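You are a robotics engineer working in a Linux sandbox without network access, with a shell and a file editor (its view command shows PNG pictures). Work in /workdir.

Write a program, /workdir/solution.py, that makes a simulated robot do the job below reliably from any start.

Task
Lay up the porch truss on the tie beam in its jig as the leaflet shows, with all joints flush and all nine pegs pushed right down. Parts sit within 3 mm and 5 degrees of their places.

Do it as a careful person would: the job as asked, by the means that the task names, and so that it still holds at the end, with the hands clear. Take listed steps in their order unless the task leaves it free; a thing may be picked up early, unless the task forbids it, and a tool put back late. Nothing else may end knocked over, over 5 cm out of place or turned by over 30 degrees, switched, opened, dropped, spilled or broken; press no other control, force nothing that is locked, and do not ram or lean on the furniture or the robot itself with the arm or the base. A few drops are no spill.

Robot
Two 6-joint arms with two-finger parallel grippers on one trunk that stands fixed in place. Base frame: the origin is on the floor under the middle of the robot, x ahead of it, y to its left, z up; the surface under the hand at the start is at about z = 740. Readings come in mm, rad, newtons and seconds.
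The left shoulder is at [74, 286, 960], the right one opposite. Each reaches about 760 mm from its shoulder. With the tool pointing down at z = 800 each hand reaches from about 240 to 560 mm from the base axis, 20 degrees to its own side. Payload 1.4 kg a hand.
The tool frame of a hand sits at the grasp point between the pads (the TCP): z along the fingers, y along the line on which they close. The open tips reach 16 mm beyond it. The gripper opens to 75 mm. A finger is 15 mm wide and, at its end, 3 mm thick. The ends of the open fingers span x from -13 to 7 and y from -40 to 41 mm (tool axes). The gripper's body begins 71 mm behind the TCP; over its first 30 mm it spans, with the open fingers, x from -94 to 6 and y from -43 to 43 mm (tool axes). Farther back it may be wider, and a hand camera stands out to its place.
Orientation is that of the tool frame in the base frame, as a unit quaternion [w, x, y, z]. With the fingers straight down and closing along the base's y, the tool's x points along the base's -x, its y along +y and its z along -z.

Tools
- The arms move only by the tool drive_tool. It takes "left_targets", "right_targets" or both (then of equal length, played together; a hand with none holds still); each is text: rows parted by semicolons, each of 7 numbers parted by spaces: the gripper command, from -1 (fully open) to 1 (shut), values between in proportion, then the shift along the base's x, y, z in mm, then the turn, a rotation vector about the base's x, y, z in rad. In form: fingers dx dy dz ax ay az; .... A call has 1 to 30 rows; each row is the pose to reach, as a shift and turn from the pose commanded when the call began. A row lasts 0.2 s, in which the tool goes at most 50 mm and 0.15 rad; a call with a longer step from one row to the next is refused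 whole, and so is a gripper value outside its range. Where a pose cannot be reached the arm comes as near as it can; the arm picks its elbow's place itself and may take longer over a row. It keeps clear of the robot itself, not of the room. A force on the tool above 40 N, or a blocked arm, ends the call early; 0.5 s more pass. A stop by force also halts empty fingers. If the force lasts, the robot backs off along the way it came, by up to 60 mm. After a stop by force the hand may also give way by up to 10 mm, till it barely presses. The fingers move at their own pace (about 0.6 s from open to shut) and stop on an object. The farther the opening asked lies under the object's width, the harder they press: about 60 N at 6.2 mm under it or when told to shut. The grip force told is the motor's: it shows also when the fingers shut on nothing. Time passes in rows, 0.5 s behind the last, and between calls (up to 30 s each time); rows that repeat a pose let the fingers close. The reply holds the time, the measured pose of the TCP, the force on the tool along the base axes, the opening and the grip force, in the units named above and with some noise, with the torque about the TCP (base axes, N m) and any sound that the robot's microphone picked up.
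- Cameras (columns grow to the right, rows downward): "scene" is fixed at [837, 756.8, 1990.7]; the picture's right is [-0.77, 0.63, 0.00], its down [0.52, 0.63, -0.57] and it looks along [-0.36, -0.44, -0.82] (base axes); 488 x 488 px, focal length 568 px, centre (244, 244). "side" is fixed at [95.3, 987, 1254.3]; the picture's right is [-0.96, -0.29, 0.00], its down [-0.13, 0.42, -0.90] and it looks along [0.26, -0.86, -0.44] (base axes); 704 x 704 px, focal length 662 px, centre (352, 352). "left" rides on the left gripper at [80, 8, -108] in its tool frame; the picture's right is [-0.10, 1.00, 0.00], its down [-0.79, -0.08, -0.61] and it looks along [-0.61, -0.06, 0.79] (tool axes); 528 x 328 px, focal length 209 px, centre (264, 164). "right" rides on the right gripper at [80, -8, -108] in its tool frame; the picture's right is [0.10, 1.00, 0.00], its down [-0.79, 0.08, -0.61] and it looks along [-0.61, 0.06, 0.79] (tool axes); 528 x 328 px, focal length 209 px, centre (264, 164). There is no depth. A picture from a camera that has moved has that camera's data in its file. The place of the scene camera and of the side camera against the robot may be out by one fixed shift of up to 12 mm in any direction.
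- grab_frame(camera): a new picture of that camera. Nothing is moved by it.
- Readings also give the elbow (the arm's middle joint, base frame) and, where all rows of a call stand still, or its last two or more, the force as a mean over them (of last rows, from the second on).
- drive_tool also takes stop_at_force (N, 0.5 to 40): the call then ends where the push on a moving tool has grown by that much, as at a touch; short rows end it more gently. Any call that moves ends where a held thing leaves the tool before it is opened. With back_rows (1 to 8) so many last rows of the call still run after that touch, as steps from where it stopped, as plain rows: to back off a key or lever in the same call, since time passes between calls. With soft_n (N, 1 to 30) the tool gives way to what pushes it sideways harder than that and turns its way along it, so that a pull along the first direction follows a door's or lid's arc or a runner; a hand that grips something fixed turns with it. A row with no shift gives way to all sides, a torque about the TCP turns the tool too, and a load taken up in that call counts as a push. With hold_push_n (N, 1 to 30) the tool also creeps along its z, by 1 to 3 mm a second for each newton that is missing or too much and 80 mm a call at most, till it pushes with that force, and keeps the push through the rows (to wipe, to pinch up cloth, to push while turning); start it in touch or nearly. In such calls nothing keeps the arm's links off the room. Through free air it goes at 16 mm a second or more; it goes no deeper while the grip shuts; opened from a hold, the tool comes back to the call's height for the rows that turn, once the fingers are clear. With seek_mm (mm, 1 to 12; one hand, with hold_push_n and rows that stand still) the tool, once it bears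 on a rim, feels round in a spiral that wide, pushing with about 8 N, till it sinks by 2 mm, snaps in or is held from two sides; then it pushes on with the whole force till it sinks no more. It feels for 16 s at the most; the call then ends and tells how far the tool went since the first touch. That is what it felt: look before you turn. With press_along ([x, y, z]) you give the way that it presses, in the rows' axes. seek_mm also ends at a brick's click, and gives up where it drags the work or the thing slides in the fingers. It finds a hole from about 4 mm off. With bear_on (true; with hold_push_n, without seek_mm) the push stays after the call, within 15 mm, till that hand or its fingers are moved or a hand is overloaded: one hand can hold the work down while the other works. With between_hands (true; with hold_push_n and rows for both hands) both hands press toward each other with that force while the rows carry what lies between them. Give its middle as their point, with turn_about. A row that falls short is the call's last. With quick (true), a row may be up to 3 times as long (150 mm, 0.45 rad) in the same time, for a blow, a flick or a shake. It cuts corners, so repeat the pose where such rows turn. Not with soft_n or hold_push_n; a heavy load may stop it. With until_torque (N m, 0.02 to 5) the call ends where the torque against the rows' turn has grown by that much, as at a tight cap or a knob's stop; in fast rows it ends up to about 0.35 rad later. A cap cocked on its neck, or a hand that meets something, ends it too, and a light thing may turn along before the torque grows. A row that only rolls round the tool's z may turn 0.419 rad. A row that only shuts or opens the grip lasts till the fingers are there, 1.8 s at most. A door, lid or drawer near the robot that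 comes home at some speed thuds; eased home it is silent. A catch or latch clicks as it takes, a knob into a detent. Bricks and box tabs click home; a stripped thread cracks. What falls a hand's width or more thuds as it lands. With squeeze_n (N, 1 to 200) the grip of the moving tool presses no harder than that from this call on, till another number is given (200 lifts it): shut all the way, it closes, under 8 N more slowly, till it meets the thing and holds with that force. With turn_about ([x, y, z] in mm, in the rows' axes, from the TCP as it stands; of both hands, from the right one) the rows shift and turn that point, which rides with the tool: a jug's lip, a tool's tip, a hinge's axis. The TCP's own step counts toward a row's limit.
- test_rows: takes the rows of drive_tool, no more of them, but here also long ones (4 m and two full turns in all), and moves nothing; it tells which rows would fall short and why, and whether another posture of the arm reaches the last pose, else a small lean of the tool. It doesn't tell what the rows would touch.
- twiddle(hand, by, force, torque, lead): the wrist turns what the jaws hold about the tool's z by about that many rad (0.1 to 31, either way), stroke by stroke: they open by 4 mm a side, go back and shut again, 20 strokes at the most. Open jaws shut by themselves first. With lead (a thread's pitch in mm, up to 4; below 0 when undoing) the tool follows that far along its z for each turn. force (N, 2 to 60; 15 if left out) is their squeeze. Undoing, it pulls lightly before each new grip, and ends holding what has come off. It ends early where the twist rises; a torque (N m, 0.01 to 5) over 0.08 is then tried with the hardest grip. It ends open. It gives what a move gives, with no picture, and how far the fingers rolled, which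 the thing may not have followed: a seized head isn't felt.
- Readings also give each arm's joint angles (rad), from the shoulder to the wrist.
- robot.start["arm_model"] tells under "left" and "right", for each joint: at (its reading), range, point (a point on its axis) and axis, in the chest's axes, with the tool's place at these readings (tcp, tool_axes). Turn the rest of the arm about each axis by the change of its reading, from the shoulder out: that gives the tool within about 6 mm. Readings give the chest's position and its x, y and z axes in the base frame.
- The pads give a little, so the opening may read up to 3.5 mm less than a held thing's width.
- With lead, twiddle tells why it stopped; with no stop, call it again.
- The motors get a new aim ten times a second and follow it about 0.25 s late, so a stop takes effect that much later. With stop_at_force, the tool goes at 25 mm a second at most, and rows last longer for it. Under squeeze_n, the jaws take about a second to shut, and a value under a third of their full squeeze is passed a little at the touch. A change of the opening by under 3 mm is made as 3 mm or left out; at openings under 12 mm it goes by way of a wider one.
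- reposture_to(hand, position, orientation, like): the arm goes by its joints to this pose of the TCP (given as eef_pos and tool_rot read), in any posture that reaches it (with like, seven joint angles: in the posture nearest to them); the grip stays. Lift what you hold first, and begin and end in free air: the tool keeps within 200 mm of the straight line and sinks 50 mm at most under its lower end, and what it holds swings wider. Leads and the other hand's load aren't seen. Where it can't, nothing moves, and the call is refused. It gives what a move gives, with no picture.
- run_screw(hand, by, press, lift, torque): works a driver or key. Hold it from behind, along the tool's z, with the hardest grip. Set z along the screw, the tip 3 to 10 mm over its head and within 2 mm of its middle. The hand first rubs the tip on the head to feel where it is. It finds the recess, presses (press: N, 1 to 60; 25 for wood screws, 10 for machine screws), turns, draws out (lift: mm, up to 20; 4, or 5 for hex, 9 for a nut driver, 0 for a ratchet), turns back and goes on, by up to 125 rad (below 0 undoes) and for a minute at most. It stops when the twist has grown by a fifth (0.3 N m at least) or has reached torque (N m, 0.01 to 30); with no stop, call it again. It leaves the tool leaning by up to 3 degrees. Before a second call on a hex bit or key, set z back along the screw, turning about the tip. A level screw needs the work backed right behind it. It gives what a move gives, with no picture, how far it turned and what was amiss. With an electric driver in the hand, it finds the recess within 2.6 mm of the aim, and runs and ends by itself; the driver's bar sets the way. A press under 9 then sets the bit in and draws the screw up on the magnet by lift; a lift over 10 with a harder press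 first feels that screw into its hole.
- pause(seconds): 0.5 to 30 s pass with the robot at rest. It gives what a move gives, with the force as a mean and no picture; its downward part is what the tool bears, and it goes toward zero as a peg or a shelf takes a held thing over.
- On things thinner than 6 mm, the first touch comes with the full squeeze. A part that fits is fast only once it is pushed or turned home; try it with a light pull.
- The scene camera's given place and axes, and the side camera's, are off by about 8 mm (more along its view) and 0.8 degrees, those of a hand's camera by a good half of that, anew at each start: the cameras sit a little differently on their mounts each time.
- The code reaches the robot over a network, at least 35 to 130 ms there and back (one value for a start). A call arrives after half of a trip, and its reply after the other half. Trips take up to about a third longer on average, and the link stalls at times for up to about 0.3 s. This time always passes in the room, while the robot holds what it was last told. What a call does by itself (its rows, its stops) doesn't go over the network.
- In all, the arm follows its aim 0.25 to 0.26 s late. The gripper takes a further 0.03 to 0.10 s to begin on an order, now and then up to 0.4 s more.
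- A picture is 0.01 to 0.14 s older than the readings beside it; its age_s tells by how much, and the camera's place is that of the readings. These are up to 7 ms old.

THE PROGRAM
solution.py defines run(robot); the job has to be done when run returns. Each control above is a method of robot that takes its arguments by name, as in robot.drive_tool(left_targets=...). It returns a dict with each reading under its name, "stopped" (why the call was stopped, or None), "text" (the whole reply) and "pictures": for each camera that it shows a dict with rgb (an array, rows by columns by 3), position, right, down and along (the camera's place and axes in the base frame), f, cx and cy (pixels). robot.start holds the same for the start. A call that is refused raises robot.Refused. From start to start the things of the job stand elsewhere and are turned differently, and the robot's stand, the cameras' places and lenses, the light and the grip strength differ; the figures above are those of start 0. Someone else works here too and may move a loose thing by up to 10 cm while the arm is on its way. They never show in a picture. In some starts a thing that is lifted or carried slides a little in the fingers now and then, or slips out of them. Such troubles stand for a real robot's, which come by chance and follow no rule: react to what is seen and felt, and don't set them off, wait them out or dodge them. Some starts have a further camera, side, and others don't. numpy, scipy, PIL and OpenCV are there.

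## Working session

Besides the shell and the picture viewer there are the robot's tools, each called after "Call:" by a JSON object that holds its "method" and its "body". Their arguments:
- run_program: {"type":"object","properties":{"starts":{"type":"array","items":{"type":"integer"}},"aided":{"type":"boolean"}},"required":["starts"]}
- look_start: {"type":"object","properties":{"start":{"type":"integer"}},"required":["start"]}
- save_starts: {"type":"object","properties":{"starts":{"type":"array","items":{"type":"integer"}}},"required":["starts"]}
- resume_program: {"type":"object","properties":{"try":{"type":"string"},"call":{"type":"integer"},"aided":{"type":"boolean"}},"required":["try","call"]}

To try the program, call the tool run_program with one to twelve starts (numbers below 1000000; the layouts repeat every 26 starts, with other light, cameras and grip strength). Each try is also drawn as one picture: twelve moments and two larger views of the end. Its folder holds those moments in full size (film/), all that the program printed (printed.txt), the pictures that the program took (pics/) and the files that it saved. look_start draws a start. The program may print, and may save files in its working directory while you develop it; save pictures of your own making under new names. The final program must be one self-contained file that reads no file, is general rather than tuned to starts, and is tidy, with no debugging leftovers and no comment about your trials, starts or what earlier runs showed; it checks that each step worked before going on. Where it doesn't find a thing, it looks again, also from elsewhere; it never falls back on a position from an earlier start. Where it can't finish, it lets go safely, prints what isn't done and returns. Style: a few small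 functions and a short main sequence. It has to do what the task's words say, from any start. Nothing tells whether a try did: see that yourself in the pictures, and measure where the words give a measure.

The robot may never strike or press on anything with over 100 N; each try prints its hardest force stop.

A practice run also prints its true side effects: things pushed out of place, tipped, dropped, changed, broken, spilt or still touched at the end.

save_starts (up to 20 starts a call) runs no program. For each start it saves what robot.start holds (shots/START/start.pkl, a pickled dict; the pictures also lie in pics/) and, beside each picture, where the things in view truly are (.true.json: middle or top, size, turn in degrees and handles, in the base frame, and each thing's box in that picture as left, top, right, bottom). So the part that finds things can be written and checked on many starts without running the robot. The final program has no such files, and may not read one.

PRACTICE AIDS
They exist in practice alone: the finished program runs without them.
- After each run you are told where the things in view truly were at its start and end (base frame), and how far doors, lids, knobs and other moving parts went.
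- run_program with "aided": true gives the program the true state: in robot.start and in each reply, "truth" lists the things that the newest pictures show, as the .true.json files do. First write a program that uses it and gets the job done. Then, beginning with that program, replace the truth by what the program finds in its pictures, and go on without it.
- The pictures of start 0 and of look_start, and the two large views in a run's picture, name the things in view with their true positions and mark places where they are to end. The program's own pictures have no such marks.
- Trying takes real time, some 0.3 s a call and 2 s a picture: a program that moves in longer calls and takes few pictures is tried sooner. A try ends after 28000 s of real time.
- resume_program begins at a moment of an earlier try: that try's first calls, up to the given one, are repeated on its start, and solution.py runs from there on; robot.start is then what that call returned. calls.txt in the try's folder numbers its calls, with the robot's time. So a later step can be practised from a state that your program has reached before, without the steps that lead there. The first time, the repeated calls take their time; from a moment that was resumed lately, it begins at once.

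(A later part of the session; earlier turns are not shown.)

```bash
cd /workdir; ls; ls src runs; wc -l src/*
```

```text
ba.py
exp_head.py
fing.pkl
fing.py
geo.py
kin.py
mask.py
ov.py
pics
rect.py
runs
sets.pkl
sets2.pkl
sets3.pkl
sheet.py
shots
show.py
solution.py
src
start0
t1.py
t2.py
t3.py
t4.py
t5.py
t6.py
v
runs:
002_start1
004_start26
005_start1
005_start10
006_start1

src:
a_shapes.py
b_sight.py
c_arm.py
d_scene.py
  165 src/a_shapes.py
  172 src/b_sight.py
   84 src/c_arm.py
   68 src/d_scene.py
  489 total
```

```bash
cd /workdir; cat src/a_shapes.py src/b_sight.py
```

```text
"""Lay up the porch truss in its jig: king post, rafters, struts, cleats, then nine pegs.

Lengths are in mm and angles in rad; a pose is a 4 x 4 matrix. The timbers are drawn in the truss's own
axes (origin under the tie beam's middle hole, x to the apex, y to the left), so that a timber is in
its place when its pose equals the jig's.
"""
from itertools import product

import cv2
import numpy as np
from numpy.linalg import inv, norm, solve
from scipy.spatial.transform import Rotation

R2 = np.sqrt(2)
UP = np.array([0, 0, 1.])
TABLE, BOARD, THICK = 740., 9., 30.


# ---------------------------------------------------------------- poses

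def pose(at=(0, 0, 0), turn=(0, 0, 0)):
    m = np.eye(4)
    m[:3, :3], m[:3, 3] = Rotation.from_rotvec(turn).as_matrix(), at
    return m


def apply(m, points):
    return np.asarray(points, float) @ m[:3, :3].T + m[:3, 3]


def nudged(m, step, pivot=None):
    """The pose shifted by step[:3] and turned by step[3:] about the pivot."""
    pivot = m[:3, 3] if pivot is None else pivot
    return pose(pivot + step[:3], step[3:]) @ pose(-pivot) @ m


def step_to(m, goal, pivot=None):
    """The step that nudges a pose onto the goal."""
    pivot = m[:3, 3] if pivot is None else pivot
    change = goal @ inv(m)
    return np.r_[apply(change, pivot) - pivot, Rotation.from_matrix(change[:3, :3]).as_rotvec()]


def raised(m, height):
    return pose(UP * height) @ m


def hand_pose(at, facing, lean=0.):
    """Fingers down, the camera behind them as seen along `facing`, the fingertips swung ahead by `lean`."""
    return pose(at, UP * facing) @ pose(turn=(0, np.pi - lean, 0))


def heading(m):
    return np.arctan2(m[1, 0], m[0, 0])


# ---------------------------------------------------------------- shapes

def circle(x, y, radius, count=16):
    return [(x + radius * np.cos(a), y + radius * np.sin(a)) for a in np.arange(count) * 2 * np.pi / count]


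class Shape:
    """A solid made of upright prisms (outline, bottom, top), with points along its edges and hole rims."""
    CELL = .4

    def __init__(self, prisms, holes=(), radius=0):
        self.prisms, self.holes, self.radius = prisms, holes, radius
        corners = np.array([(*p, z) for outline, *ends in prisms for p in outline for z in ends], float)
        self.low, self.high = corners.min(0), corners.max(0)
        self.middle = (self.low + self.high) / 2
        self.levels = np.unique(corners[:, 2])
        columns, rows = ((self.high - self.low)[:2] / self.CELL).astype(int) + 10
        self.filled = np.zeros((len(self.levels) + 1, rows, columns), np.uint8)
        for outline, bottom, top in prisms:
            cells = np.round(((outline - self.low[:2]) / self.CELL + 4.5) * 16).astype(np.int32)
            for k in np.flatnonzero((self.levels > bottom) & (self.levels <= top)):
                cv2.fillPoly(self.filled[k], [cells], 1, shift=4)
        self.points, self.tangents = self.trace()

    def inside(self, points):
        cell = ((points[..., :2] - self.low[:2]) / self.CELL + 5).astype(int)
        cell = np.clip(cell, 0, np.array(self.filled.shape[:0:-1]) - 1)
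        return self.filled[np.searchsorted(self.levels, points[..., 2]), cell[..., 1], cell[..., 0]] > 0

    def trace(self):
        def sample(lines):
            rows = [(*(a + (b - a) * t), *((b - a) / norm(b - a))) for a, b in np.array(lines, float)
                    for n in [max(1, int(norm(b - a) / 2.5))] for t in (np.arange(n) + .5) / n]
            return np.hsplit(np.reshape(rows, (-1, 6)), 2)

        def ring(outline, z):
            return [((*a, z), (*b, z)) for a, b in zip(outline, outline[1:] + outline[:1])]

        flat, along = sample([line for outline, *ends in self.prisms for z in ends for line in ring(outline, z)])
        across = np.cross(along, UP)
        edge = sum(self.inside(flat + .8 * (i * across + j * UP)) for i, j in product((1, -1), repeat=2)) % 2 == 1
        upright, up = sample([((*p, bottom), (*p, top)) for outline, bottom, top in self.prisms for p in outline])
        around = sum(self.inside(upright + (*p, 0)) for p in circle(0, 0, 2, 24))
        corner = (abs(around - 12) > 1) & (around < 22) & (self.radius == 0)
        rims, round_ = sample([line for x, y, z in self.holes for line in ring(circle(x, y, 6.5, 24), z)])
        return np.r_[flat[edge], upright[corner], rims], np.r_[along[edge], up[corner], round_]

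    def edges(self, eye):
        """Edge points and their directions; for a round shape also its outline as seen from the eye."""
        if not self.radius:
            return self.points, self.tangents
        side = np.cross(eye, UP) / norm(eye[:2]) * self.radius
        lines = np.array([s * side + z * UP for s in (1, -1) for z in np.arange(PEG_TIP, PEG_LENGTH, 1.5)])
        return np.r_[self.points, lines], np.r_[self.tangents, np.tile(UP, (len(lines), 1))]

    def hides(self, points, eye):
        ray = (eye - points) / norm(eye - points, axis=1, keepdims=True)
        ray /= np.maximum(abs(ray[:, 2:]), .35)
        reach = np.array([1.2, 2.5, 4.5, 7, 10, 14, 18, 23, 28, 34, 42, 52])[:, None]
        return self.inside(points[:, None] + ray[:, None] * reach).any(1)

    def mirrored(self):
        return Shape(mirror(self.prisms), [(x, -y, z) for x, y, z in self.holes])


def mirror(prisms):
    return [([(x, -y) for x, y in outline], bottom, top) for outline, bottom, top in prisms]


def both_sides(half):
    return half + [(x, -y) for x, y in half[::-1] if y]


def box(x0, x1, y0, y1):
    return [(x0, y0), (x1, y0), (x1, y1), (x0, y1)]


def on_rafter(along, out):
    """A point given along the left rafter from its foot hole, and outward from its middle line."""
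    return (along + out) / R2, 230 + (out - along) / R2


PEG_LENGTH, PEG_TIP = 55., 6.
LOWER, UPPER = (0, 15), (15, THICK)
TIE_HALF = [([(-19, 27.5), (19, 27.5), (19, 183.4), (-19, 221.4)], *UPPER),
            ([(-19, 276.6), (19, 238.6), (19, 292), (-19, 292)], *UPPER),
            (box(19.5, 37.4, 118.2, 161.8), 0, 12), (box(-37.4, -19.5, 118.2, 161.8), 0, 12)]
JIG = Shape(TIE_HALF + mirror(TIE_HALF) + [(box(-19, 19, -292, 292), *LOWER),
                                           (both_sides([(-62, 312), (0, 312), (288, 24)]), -BOARD, 0)],
            [(0, 0, 15), (0, 230, 15), (0, -230, 15)])
POST_FOOT, POST_HEAD = [(-46, 14.6), (-33.6, 27)], [(266, 27), (284, 0)]
POST = Shape([(both_sides(POST_FOOT + [(57.3, 27), (30.3, 0)]), *UPPER),
              (both_sides([(73.7, 0), (100.7, 27), (175.5, 27), (202.5, 0)]), *UPPER),
              (both_sides([(257.5, 0), (230.5, 27)] + POST_HEAD), *UPPER),
              (both_sides(POST_FOOT + [(-19.5, 27)]), *LOWER), (both_sides([(19.5, 27)] + POST_HEAD), *LOWER)],
             [(0, 0, THICK), (66, 14, 15), (66, -14, 15), (216, 14, 15), (216, -14, 15)])
SOCKET = [on_rafter(133.4 + s, out) for s, out in ((8.5, 19), (12.5, 6.5), (-12.5, 6.5), (-8.5, 19))]
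TAIL = [on_rafter(-52, 19), on_rafter(-52, -19)]
RAFTER = Shape([(TAIL + [on_rafter(183.9, -19), on_rafter(183.9, 19)] + SOCKET, *UPPER),
                ([on_rafter(214.9, 19), on_rafter(214.9, -19), (202.8, .35), (256.5, .35)], *UPPER),
                (TAIL + [(-19.5, 222.6), (-19.5, 276.4)], *LOWER),
                ([(19.5, 237.4), (19.5, 183.6), (175.7, 27.4), (229.5, 27.4)] + SOCKET, *LOWER)],
               [(0, 230, THICK), (216, 14, THICK), (141, 89, 15)])
STRUT = Shape([([(31.3, .4), (73.5, .4), on_rafter(214.3, 18.9), on_rafter(184.5, 18.9)], *UPPER),
               ([(58.4, 27.5), (100.6, 27.5), on_rafter(214.3, -19.5), on_rafter(184.5, -19.5)], *LOWER)],
              [(66, 14, THICK), (141, 89, THICK)])
CLEAT = Shape([(both_sides([(-12.4, 11.8), (0, 7.7), (0, 20.9), (24.4, 13)]), 0, THICK)])
RACK = Shape([(box(-56, 56, -56, 56), 0, 32)])
PEG = Shape([(circle(0, 0, 6.1), PEG_TIP, PEG_LENGTH)], radius=6)


# ---------------------------------------------------------------- sight

# A finger's outline as its own camera sees it: tool x, distance out from the pad, tool z.
FINGER = np.array([(-40.3, 1.4, -26), (-8.1, -.2, 11.5), (5.3, 0, 15.6), (6.4, 2.6, 15.2), (6.8, 7.4, -12.5),
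                   (6.9, 17.5, -37)])
STAND_FRONT, STAND_SIDE, STAND_TOP = 170., 455., 872.


class Thing:
    """A part with its pose: in the base frame, or in the tool frame of the arm that holds it."""

    def __init__(self, name, shape):
        self.name, self.shape, self.pose, self.holder = name, shape, None, None

    def place(self):
        return self.holder.tool() @ self.pose if self.holder else self.pose

    def middle(self):
        return apply(self.place(), self.shape.middle)


class View:
    """One picture from a hand's camera."""

    def __init__(self, picture, opening):
        self.image = cv2.GaussianBlur(picture['rgb'].astype(np.float32), (0, 0), .6)
        self.focal, self.centre = picture['f'], np.array([picture['cx'], picture['cy']])
        self.camera, self.opening = pose(picture['position']), opening
        self.camera[:3, :3] = Rotation.from_matrix(
            np.transpose([picture[axis] for axis in ('right', 'down', 'along')])).as_matrix()

    def project(self, points):
        """Pixels of points that are given in the camera's axes."""
        return points[..., :2] / np.maximum(points[..., 2:], 1) * self.focal + self.centre

    def at(self, pixels, image=None):
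        pixels = (pixels - .5).astype(np.float32)
        return cv2.remap(self.image if image is None else image, pixels[..., 0], pixels[..., 1], cv2.INTER_LINEAR)

    def mask_gripper(self, mount):
        self.free = np.zeros(self.image.shape[:2], np.uint8)
        self.free[3:-3, 3:-3] = 1
        finger = np.r_[FINGER, [(7, 29, -50), (7, 29, -62), (-80, 1, -62)]] + (0, self.opening / 2, 0)
        body = [(8, y * (self.opening / 2 + 29), z) for y in (1, -1) for z in (-58, -70)]
        for part in (finger, finger * (1, -1, 1), body + [(8, y, -100) for y in (50, -50)]):
            outline = cv2.convexHull(self.project(apply(inv(mount), part)).astype(np.int32))
            cv2.fillPoly(self.free, [outline], 0)
            cv2.polylines(self.free, [outline], True, 0, 6)

    def shows(self, points):
        return (self.at(self.project(points)[None], self.free)[0] > 0) & (points[:, 2] > 30)

    def match(self, points, tangents, reach):
        """Look across each edge point for an edge in the picture.

        Gives its offset in pixels, its weight, and the pixels it moves for a mm that the point moves."""
        pixels = self.project(points)
        along = self.project(points + tangents) - pixels
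        length = norm(along, axis=1, keepdims=True)
        along, across = along / length, along[:, ::-1] * (1, -1) / length
        offsets = np.arange(-np.ceil(reach) - 1.5, np.ceil(reach) + 1.6, .5)
        line = pixels[:, None] + offsets[:, None] * across[:, None]
        profile = sum(self.at(line + k * along[:, None]) for k in (-1, 0, 1)) / 3
        slope = norm(profile[:, 2:] - profile[:, :-2], axis=2)
        before, peak, after = slope[:, :-2], slope[:, 1:-1], slope[:, 2:]
        contrast = peak / (norm(profile[:, 2:-2], axis=2) + 25)
        where = offsets[2:-2] + .25 * (before - after) / np.minimum(before - 2 * peak + after, -1e-6)
        weight = np.where((peak >= before) & (peak > after) & (contrast > .04), contrast / (contrast + .12), 0)
        best = np.arange(len(points)), np.argmax(weight * np.exp(-1.4 * (where / reach) ** 2), 1)
        gain = np.c_[across, -(across * points[:, :2]).sum(1) / points[:, 2]] * self.focal / points[:, 2:]
        return where[best], weight[best] * np.minimum(1, length[:, 0]), gain


def robust_step(slopes, offsets, weights, reach, prior, pull):
    """Least squares with a prior, in which matches that disagree with the rest lose their say."""
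    step = np.zeros(slopes.shape[1])
    for share in (1.3, 1, .7, .5, .5):
        say = weights * np.maximum(0, 1 - ((offsets - slopes @ step) / max(1.2, reach * share)) ** 2) ** 2
        say = say * min(1, (2.5 / reach) ** 2)
        known = slopes.T @ (slopes * say[:, None])
        step = solve(known + prior, slopes.T @ (say * offsets) + pull)
    return step, known


def visible_edges(view, camera, things, places):
    """For each thing, those of its edge points that nothing hides from the camera."""
    eye, found = camera[:3, 3], {}
    for thing in things:
        points, tangents = thing.shape.edges(apply(inv(places[thing]), eye))
        there = apply(places[thing], points)
        under_stand = (there[:, 0] + (eye[0] - there[:, 0]) * (STAND_TOP - there[:, 2]) / (eye[2] - there[:, 2])
                       < STAND_FRONT + 8) & (abs(there[:, 1]) < STAND_SIDE + 100) & (eye[2] > STAND_TOP)
        keep = view.shows(apply(inv(camera), there)) & (norm(there - eye, axis=1) < 520) & ~under_stand
        for other, place in places.items():
            local = apply(inv(place), there)
            near = keep & (norm(local - np.clip(local, other.shape.low, other.shape.high), axis=1) < 110)
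            keep[near] = ~other.shape.hides(local[near], apply(inv(place), eye))
        if keep.sum() >= 12:
            found[thing] = points[keep], tangents[keep]
    return found


class Fit:
    """The camera's pose and those of some things, fitted to the edges in one picture.

    `change` holds a step for the tool and one for each thing; `spread` is its covariance beforehand."""

    def __init__(self, view, arm, things, others, spread, change, reaches):
        self.things, self.change, prior = things, change.copy(), inv(spread)
        self.known, self.support, self.count = prior * 0, {}, {}
        for k, reach in enumerate(reaches):
            tool = nudged(arm.tool(settled=False), self.change[:6])
            camera, places = tool @ arm.mount, {other: other.place() for other in others}
            for thing, step in zip(things, self.change[6:].reshape(-1, 6)):
                own = nudged(thing.pose, step, apply(thing.pose, thing.shape.middle))
                places[thing] = tool @ own if thing.holder else own
            if k in (0, len(reaches) - 3):
                self.edges = visible_edges(view, camera, things, places)
            if not self.edges:
                break
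            rows = [self.rows(view, tool, camera, thing, places[thing], reach) for thing in self.edges]
            step, self.known = robust_step(*map(np.concatenate, zip(*rows)), reach, prior, -prior @ self.change)
            self.change += step
            for thing, (slopes, offsets, weights) in zip(self.edges, rows):
                agrees = np.exp(-(offsets - slopes @ step) ** 2)
                self.support[thing], self.count[thing] = np.mean(agrees * (weights > 0)), len(offsets)
        self.camera, self.places = camera, places
        self.score = (sum(self.count[t] * (self.support[t] - .4) for t in self.edges)
                      - self.change @ prior @ self.change / 2)

    def rows(self, view, tool, camera, thing, place, reach):
        points, tangents = self.edges[thing]
        seen = inv(camera) @ place
        offsets, weights, gain = view.match(apply(seen, points), tangents @ seen[:3, :3].T, reach)
        slopes, column = np.zeros((len(points), len(self.change))), 6 + 6 * self.things.index(thing)
        gain, there = gain @ camera[:3, :3].T, apply(place, points)
        turning = np.cross(there - apply(place, thing.shape.middle), gain)
        if thing.holder:
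            slopes[:, column:column + 6] = np.c_[gain @ tool[:3, :3], turning @ tool[:3, :3]]
        else:
            slopes[:, column:column + 6] = np.c_[gain, turning]
            slopes[:, :6] = -np.c_[gain, np.cross(there - tool[:3, 3], gain)]
        return slopes, offsets, weights


def find_mount(views, mount):
    """Where the camera truly sits on the hand, from the outline of the open fingers."""
    view = views[0]
    view_image, view.image = view.image, np.percentile([v.image for v in views], 85, axis=0).astype(np.float32)
    lines = [(a, b, side) for side in (1, -1) for f in [(FINGER + (0, view.opening / 2, 0)) * (1, side, 1)]
             for a, b in zip(f, f[1:])]
    points, tangents = np.hsplit(np.array([(*(a + (b - a) * t), *((b - a) / norm(b - a) * side))
                                           for a, b, side in lines for n in [int(norm(b - a) / 1.5) + 1]
                                           for t in (np.arange(n) + .5) / n]), 2)
    seen = apply(inv(mount), points)
    along = view.project(seen + tangents @ mount[:3, :3]) - view.project(seen)
    across = 2 * along[:, ::-1] * (1, -1) / norm(along, axis=1, keepdims=True)
    shifts = np.mgrid[-18:19:1.3, -12:13:1., -20:21:1.3].reshape(3, -1).T
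    pixels = view.project(seen - (shifts @ mount[:3, :3])[:, None])
    light = np.log(cv2.GaussianBlur(view.image.mean(2), (0, 0), 1) + 15)
    contrast = np.clip(view.at(pixels + across, light) - view.at(pixels - across, light), -.4, .4).mean(1)
    nominal, mount = mount, pose(shifts[np.argmax(abs(contrast))]) @ mount
    prior = np.diag(np.repeat([8, .004], 3) ** -2.)
    for reach in (3, 2, 2):
        offsets, weights, gain = view.match(apply(inv(mount), points), tangents @ mount[:3, :3], reach)
        gain = gain @ mount[:3, :3].T
        slopes = -np.c_[gain, np.cross(points - mount[:3, 3], gain)]
        mount = nudged(mount, robust_step(slopes, offsets, 4 * weights, reach, prior, prior @ step_to(mount, nominal))[0])
    view.image = view_image
    return mount
```

```bash
cd /workdir; cat src/c_arm.py src/d_scene.py; cat t6.py; cat exp_head.py; cat solution.py
```

```text
# ---------------------------------------------------------------- arms

AXES = np.array([(0, 0, 1), (0, 1, 0), (0, 1, 0), (0, 1, 0), (1, 0, 0), (0, 0, 1.)])
LINKS = np.array([(20, 0, 0), (0, 0, 264), (0, 0, 252.2), (0, 0, 73.8), (0, 0, 166.7), (43.2, 0, 0)])
LIMITS = np.array([(-2.5, 2.5), (-1.53, 2.05), (0, 2.81), (-1.29, 1.776), (-1.53, 1.53), (-2.059, 2.059)])
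FULL_OPENING = 75.


class Trouble(Exception):
    """A step did not work."""


class Arm:
    """An arm, with what is known of how its true pose departs from its readings."""

    def __init__(self, robot, name):
        self.robot, self.name, self.side = robot, name, 1 if name == 'left' else -1
        self.base = np.array([60, 300 * self.side, 960.])
        self.note(robot.start)
        self.nominal_mount = self.mount = inv(self.read) @ View(robot.start['pictures'][name], 0).camera
        self.faults, self.play, self.grip, self.load = np.zeros(12), np.zeros(6), FULL_OPENING, None

    def note(self, reply):
        self.read = pose(reply[self.name + '_eef_pos'],
                         Rotation.from_quat(np.roll(reply[self.name + '_tool_rot'], -1)).as_rotvec())
        self.opening, self.force = reply[self.name + '_width'], np.array(reply[self.name + '_ft_force'])

    def chain(self, joints):
        frames = [pose(self.base)]
        for axis, angle, link in zip(AXES, joints, LINKS):
            frames.append(frames[-1] @ pose(turn=axis * angle) @ pose(link))
        return frames

    def joints(self, tool):
        """Joint angles for a tool pose; beyond the reach, the elbow's is the shortfall, below zero."""
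        wrist = apply(tool, -LINKS[4] - LINKS[5]) - self.base
        swing = np.arctan2(wrist[1], wrist[0])
        out = np.array([np.cos(swing), np.sin(swing), 0])
        pitch = np.arctan2(tool[:3, 2] @ out, tool[2, 2]) % (2 * np.pi)
        far, high = wrist @ out - 20 - 73.8 * np.sin(pitch), wrist[2] - 73.8 * np.cos(pitch)
        bend = (far ** 2 + high ** 2 - 264 ** 2 - 252.2 ** 2) / (2 * 264 * 252.2)
        elbow = np.arccos(max(bend, -1)) if bend < 1 else 1 - bend
        shoulder = np.arctan2(far, high) - np.arctan2(252.2 * np.sin(elbow), 264 + 252.2 * np.cos(elbow))
        x, y, _ = (out * np.cos(pitch) - UP * np.sin(pitch)) @ tool[:3, :3]
        return np.array([swing, shoulder, elbow, pitch - shoulder - elbow,
                         np.arcsin(tool[:3, 2] @ np.cross(out, UP)), np.arctan2(-y, x)])

    def leverage(self, read):
        """How six joint errors and six errors of the hand itself move the tool."""
        columns = [np.r_[np.cross(axis, read[:3, 3] - frame[:3, 3]), axis]
                   for frame, own in zip(self.chain(self.joints(read)), AXES) for axis in [frame[:3, :3] @ own]]
        return np.c_[np.transpose(columns), np.kron(np.eye(2), read[:3, :3])]

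    def tool(self, settled=True):
        """The tool's true pose; when settled, with the play that the last picture showed."""
        if getattr(self, 'cached', None) is not self.read:
            self.cached, self.lever = self.read, self.leverage(self.read)
        return nudged(self.read, self.lever @ self.faults + settled * self.play)

    def reading_for(self, tool):
        return nudged(tool, -self.leverage(tool) @ self.faults - self.play)

    def slack(self, tool):
        """How far the nearest joint is from its end at this true pose."""
        joints = self.joints(self.reading_for(tool))
        return min(*(joints - LIMITS[:, 0] - (0, 0, .2, 0, 0, 0)), *(LIMITS[:, 1] - joints))

    def drive(self, readings, **how):
        """Go through poses that are given as readings; tells why the robot stopped early, if it did."""
        stopped = None
        while readings and not stopped:
            rows = [np.r_[1 - 2 * self.grip / FULL_OPENING, step_to(self.read, r)] for r in readings[:20]]
            reply = self.robot.drive_tool(
                **{self.name + '_targets': ';'.join(' '.join(f'{v:.4f}' for v in row) for row in rows)}, **how)
            self.note(reply)
            stopped, readings = reply['stopped'], readings[20:]
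        return stopped

    def picture(self):
        view = View(self.robot.grab_frame(camera=self.name)['pictures'][self.name], self.opening)
        view.read = view.camera @ inv(self.nominal_mount)
        return view


# ---------------------------------------------------------------- what is where

FAULT_DOUBT = np.array([.012, .02, .02, .03, .025, .05, 1.5, 1.5, 1.5, .004, .004, .004])
PLAY_DOUBT = np.array([.003, .004, .004, .006, .008, .004, .5, .5, .5, .001, .001, .001])
FINE, WIDE = (6, 4, 3, 2, 2), (20, 14, 10, 7, 5, 3, 2, 2)


def lying(shift, turn):
    """Doubt about a thing that lies flat."""
    return [shift, shift, .1, .001, .001, turn]


class Scene:
    """A Kalman filter over the arms' faults and the poses of all things."""

    def __init__(self, arms, things):
        self.things = things
        sizes = [12] * len(arms) + [6] * len(things)
        self.slot = dict(zip(arms + things, np.split(np.arange(sum(sizes)), np.cumsum(sizes))))
        self.spread = np.diag(np.r_[np.tile(FAULT_DOUBT, len(arms)), np.ones(6 * len(things))] ** 2)

    def put(self, thing, place, doubt, holder=None):
        """Start afresh on a thing, from this pose in the base frame."""
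        thing.holder, thing.pose = holder, inv(holder.tool()) @ place if holder else place
        slot = self.slot[thing]
        self.spread[slot], self.spread[:, slot] = 0, 0
        self.loosen(thing, doubt)

    def loosen(self, thing, doubt):
        slot = self.slot[thing]
        self.spread[slot, slot] += np.square(doubt)

    def known(self):
        return [thing for thing in self.things if thing.pose is not None]

    def fit(self, arm, view, things, reaches=FINE, tries=1):
        """The best fit of a picture from several starts. Nothing is taken over yet."""
        arm.read = view.read
        arm.tool()
        view.mask_gripper(arm.mount)
        link = np.zeros((6 + 6 * len(things), len(self.spread)))
        link[:6, self.slot[arm]] = arm.lever
        for k, thing in enumerate(things):
            link[6 + 6 * k + np.arange(6), self.slot[thing]] = 1
        spread = link @ self.spread @ link.T
        spread[:6, :6] += arm.lever * PLAY_DOUBT ** 2 @ arm.lever.T
        others = [thing for thing in self.known() if thing not in things]
        starts = np.random.default_rng(0).normal(size=(tries, len(spread))) @ np.linalg.cholesky(spread).T
        starts[0] = np.r_[arm.play, np.zeros(6 * len(things))]
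        best = max((Fit(view, arm, things, others, spread, start, reaches) for start in starts),
                   key=lambda fit: fit.score)
        best.link, best.spread = link, spread
        return best

    def accept(self, arm, fit):
        prior = inv(fit.spread)
        gain = self.spread @ fit.link.T @ prior
        self.spread = self.spread - gain @ (fit.spread - inv(prior + fit.known)) @ gain.T
        self.spread = (self.spread + self.spread.T) / 2
        change = gain @ fit.change
        for owner, slot in self.slot.items():
            if isinstance(owner, Arm):
                owner.faults = owner.faults + change[slot]
            elif owner.pose is not None:
                owner.pose = nudged(owner.pose, change[slot], apply(owner.pose, owner.shape.middle))
        arm.play = fit.change[:6] - arm.lever @ change[self.slot[arm]]
import pickle,json,time,numpy as np
exec(''.join(open(f'src/{n}.py').read() for n in('a_shapes','b_sight','c_arm','d_scene')))
np.set_printoptions(precision=2,suppress=True,linewidth=200)
class Rb: pass
sets,g=pickle.load(open('sets3.pkl','rb'))
for (V,W),run,s in zip(sets,['005_start1','005_start10'],(1,10)):
    rb=Rb();rb.start=pickle.load(open(f'shots/{s}/start.pkl','rb'))
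    arms=[Arm(rb,'left'),Arm(rb,'right')];A={a.name:a for a in arms}
    print(abs(arms[0].chain(arms[0].joints(arms[0].read))[-1]-arms[0].read).max())
    sh=dict(jig=JIG,post=POST,rafterL=RAFTER,rafterR=RAFTER.mirrored(),strutL=STRUT,strutR=STRUT.mirrored(),cleat=CLEAT,block=RACK)
    things=[Thing(n,sh[k]) for n,(k,M) in W.items()];sc=Scene(arms,things);rng=np.random.default_rng(1);true={}
    for t,(k,M) in zip(things,W.values()):
        if k=='cleat': M=M@pose(turn=UP*np.pi/2)
        true[t]=M
        sc.put(t,nudged(M,rng.normal(size=6)*[3,3,0,0,0,.02],apply(M,t.shape.middle)),lying(4,.03))
    L=[e for e in pickle.load(open(f'runs/{run}/log.pkl','rb')) if e['tag']!='leaf']
    for a in arms:
        vs=[View(e['pic'],75) for e in L if e['hand']==a.name and e['tag']=='tie'];t0=time.time()
        a.mount=find_mount(vs,a.mount);print(a.name,step_to(a.nominal_mount,a.mount)*[1,1,1,57,57,57],time.time()-t0)
    n={'left':0,'right':0}
    for e in L:
        a=A[e['hand']];v=View(e['pic'],75);v.read=v.camera@inv(a.nominal_mount);t0=time.time();n[a.name]+=1
        a.play=a.play*0
        f=sc.fit(a,v,things,*((WIDE,5) if n[a.name]<4 else (FINE,1)));sc.accept(a,f)
        if s==1 and (n[a.name]<6 or n[a.name]%4==0): print(e['tag'],a.play*[1,1,1,57,57,57],' '.join(f'{t.name}:{f.support[t]:.2f}/{f.count[t]}' for t in f.edges),'%.2fs'%(time.time()-t0))
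    for t in things: print(t.name,step_to(true[t],t.pose,t.middle())*[1,1,1,57,57,57])
    for a in arms: print(a.faults*([57]*6+[1]*3+[57]*3))
import pickle, time
LOG=[]
def ok(h,p,R):
    q=ik(h,p,R)
    return q is not None and (q>LO+.03).all() and (q<HI-.03).all() and q[2]>.45
class Arm:
    def __init__(s,robot,h):
        s.r=robot;s.h=h;s.p=np.array(robot.start[h+'_eef_pos']);s.R=rot(robot.start[h+'_tool_rot']);s.g=-1;s.last=robot.start
    def go(s,p,R,g=None,step=35,hold=1,**kw):
        if not ok(s.h,p,R): print('UNREACH',np.round(p),ik(s.h,p,R));return None
        if g is not None: s.g=g
        d=np.array(p,float)-s.p;w=Ro.from_matrix(R@s.R.T).as_rotvec()
        n=int(max(1,np.ceil(np.linalg.norm(d)/step),np.ceil(np.linalg.norm(w)/.13)))
        rows=';'.join(' '.join('%.4f'%v for v in [s.g,*(d*k/n),*(w*k/n)]) for k in list(range(1,n+1))+[n]*hold)
        r=s.r.drive_tool(**{s.h+'_targets':rows},**kw)
        s.p=np.array(p,float);s.R=R;s.last=r
        e=np.array(r[s.h+'_eef_pos'])-s.p
        if 'out of reach' in r['text'] or r['stopped']:
            print(r['text']);s.p=np.array(r[s.h+'_eef_pos']);s.R=rot(r[s.h+'_tool_rot'])
        print(s.h,np.round(p),'err',e.round(1),np.degrees(Ro.from_matrix(rot(r[s.h+'_tool_rot'])@R.T).as_rotvec()).round(1),'F',r[s.h+'_ft_force'],r['stopped'],r[s.h+'_width'])
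        return r
    def look(s,tag,cam=None):
        r=s.r.grab_frame(camera=cam or s.h)
        LOG.append(dict(tag=tag,hand=s.h,pic=r['pictures'][cam or s.h],read={k:v for k,v in s.last.items() if k not in('pictures','text')},cmd=(s.p,s.R),truth=r.get('truth')))
        return r
    def view(s,tag,t,yaw,pitch,dist,alpha=15,roll=0):
        R=down(yaw,pitch,roll);a=np.radians(alpha)
        p=np.array(t)-R@(np.array([-np.sin(a),0,np.cos(a)])*dist+[80,0,-108])
        if p[2]<815: print('low',tag,p);return
        if s.go(p,R) is not None: s.look(tag)
import numpy as np
from scipy.spatial.transform import Rotation as Ro
def down(yaw,pitch=0.,roll=0.):
    return (Ro.from_euler('z',yaw,degrees=True)*Ro.from_euler('x',roll,degrees=True)*Ro.from_euler('y',180-pitch,degrees=True)).as_matrix()
def rot(q): return Ro.from_quat([q[1],q[2],q[3],q[0]]).as_matrix()
LO=np.array([-2.583,-1.536,.035,-1.536,.035,-2.059]);HI=np.array([3.019,2.059,3.054,1.536,3.107,2.059])
def ik(hand,p,R):
    s=1 if hand=='left' else -1
    w=np.array(p,float)-43.2*R[:,0]-166.7*R[:,2]-[60,300*s,960]
    a=np.arctan2(w[1],w[0]);rad=np.array([np.cos(a),np.sin(a),0]);tan=np.array([-np.sin(a),np.cos(a),0])
    pitch=np.arctan2(R[:,2]@rad,R[2,2])%(2*np.pi)
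    r=w@rad-20-73.8*np.sin(pitch);z=w[2]-73.8*np.cos(pitch)
    d=np.hypot(r,z)
    c=(d*d-264**2-252.2**2)/(2*264*252.2)
    if abs(c)>1: return None
    e=np.arccos(c)
    q2=np.arctan2(r,z)-np.arctan2(252.2*np.sin(e),264+252.2*c)
    q4=e+.2401
    ax=rad*-np.cos(pitch)+np.array([0,0,np.sin(pitch)])
    q7=np.arctan2(R[:,1]@ax,-R[:,0]@ax)
    return np.array([-s*a,q2,q4,pitch-q2-q4,np.pi/2+s*np.arcsin(R[:,2]@tan),-s*q7])
def fk(model,q,chest=(0,0,960)):
    p=np.array(model['tcp'],float);R=np.array(model['tool_axes']).T
    for i in range(6,-1,-1):
        if i==2: continue
        M=Ro.from_rotvec(np.array(model['axis'][i])*(q[i]-model['at'][i])).as_matrix()
        o=np.array(model['point'][i]);p=o+M@(p-o);R=M@R
    return p+chest,R
import pickle, time
LOG=[]
def ok(h,p,R):
    q=ik(h,p,R)
    return q is not None and (q>LO+.03).all() and (q<HI-.03).all() and q[2]>.45
class Arm:
    def __init__(s,robot,h):
        s.r=robot;s.h=h;s.p=np.array(robot.start[h+'_eef_pos']);s.R=rot(robot.start[h+'_tool_rot']);s.g=-1;s.last=robot.start
    def go(s,p,R,g=None,step=35,hold=1,**kw):
        if not ok(s.h,p,R): print('UNREACH',np.round(p),ik(s.h,p,R));return None
        if g is not None: s.g=g
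        d=np.array(p,float)-s.p;w=Ro.from_matrix(R@s.R.T).as_rotvec()
        n=int(max(1,np.ceil(np.linalg.norm(d)/step),np.ceil(np.linalg.norm(w)/.13)))
        rows=';'.join(' '.join('%.4f'%v for v in [s.g,*(d*k/n),*(w*k/n)]) for k in list(range(1,n+1))+[n]*hold)
        r=s.r.drive_tool(**{s.h+'_targets':rows},**kw)
        s.p=np.array(p,float);s.R=R;s.last=r
        e=np.array(r[s.h+'_eef_pos'])-s.p
        if 'out of reach' in r['text'] or r['stopped']:
            print(r['text']);s.p=np.array(r[s.h+'_eef_pos']);s.R=rot(r[s.h+'_tool_rot'])
        print(s.h,np.round(p),'err',e.round(1),np.degrees(Ro.from_matrix(rot(r[s.h+'_tool_rot'])@R.T).as_rotvec()).round(1),'F',r[s.h+'_ft_force'],r['stopped'],r[s.h+'_width'])
        return r
    def look(s,tag,cam=None):
        r=s.r.grab_frame(camera=cam or s.h)
        LOG.append(dict(tag=tag,hand=s.h,pic=r['pictures'][cam or s.h],read={k:v for k,v in s.last.items() if k not in('pictures','text')},cmd=(s.p,s.R),truth=r.get('truth')))
        return r
    def view(s,tag,t,yaw,pitch,dist,alpha=15,roll=0):
        R=down(yaw,pitch,roll);a=np.radians(alpha)
        p=np.array(t)-R@(np.array([-np.sin(a),0,np.cos(a)])*dist+[80,0,-108])
        if p[2]<815: print('low',tag,p);return
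        if s.go(p,R) is not None: s.look(tag)
def run(robot):
    L=Arm(robot,'left');R=Arm(robot,'right')
    L.go([330,60,930],down(0))
    L.go([380,-10,830],down(-30,10))
    for g in(-1,-.5,0,.3,.6,1,-1):
        L.go(L.p,L.R,g=g,hold=4);L.look('f%.1f'%g)
    p=L.p.copy();Rr=L.R
    for ax in range(3):
        print('axis',ax)
        for d in(.5,1,1.5,2,3,4,5,4.5,4,3,2,1,0):
            L.go(p+np.eye(3)[ax]*d,Rr,hold=0);L.look('s')
    for k in range(3):
        r=robot.pause(seconds=1);print('pause',np.array(r['left_eef_pos'])-p)
    rng=np.random.default_rng(0)
    for amp in(4,4,4,7,7,7):
        L.go(p+rng.normal(size=3)*15,Rr)
        u=np.array([1,1,.5,0,0,.004])*amp
        rows=';'.join(' '.join('%.4f'%v for v in [-1,*(np.r_[p-L.p,0,0,0]+u*a)]) for a in(1,1,-.8,-.8,.6,.6,-.45,-.45,.3,.3,-.15,0))
        L.last=r=robot.drive_tool(left_targets=rows);L.p=p.copy();L.look('d')
        print('dither',amp,np.array(r['left_eef_pos'])-p,np.degrees(Ro.from_matrix(rot(r['left_tool_rot'])@Rr.T).as_rotvec()).round(1),r['left_ft_force'])
    L.go([300,300,930],down(0))
    R.go([330,-200,930],down(0))
    R.go([380,-60,830],down(30,10))
    for g in(-1,-.5,0,.3,.6,1,-1):
        R.go(R.p,R.R,g=g,hold=4);R.look('f%.1f'%g)
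    pickle.dump(LOG,open('log.pkl','wb'))
    print('.'*2000)
```

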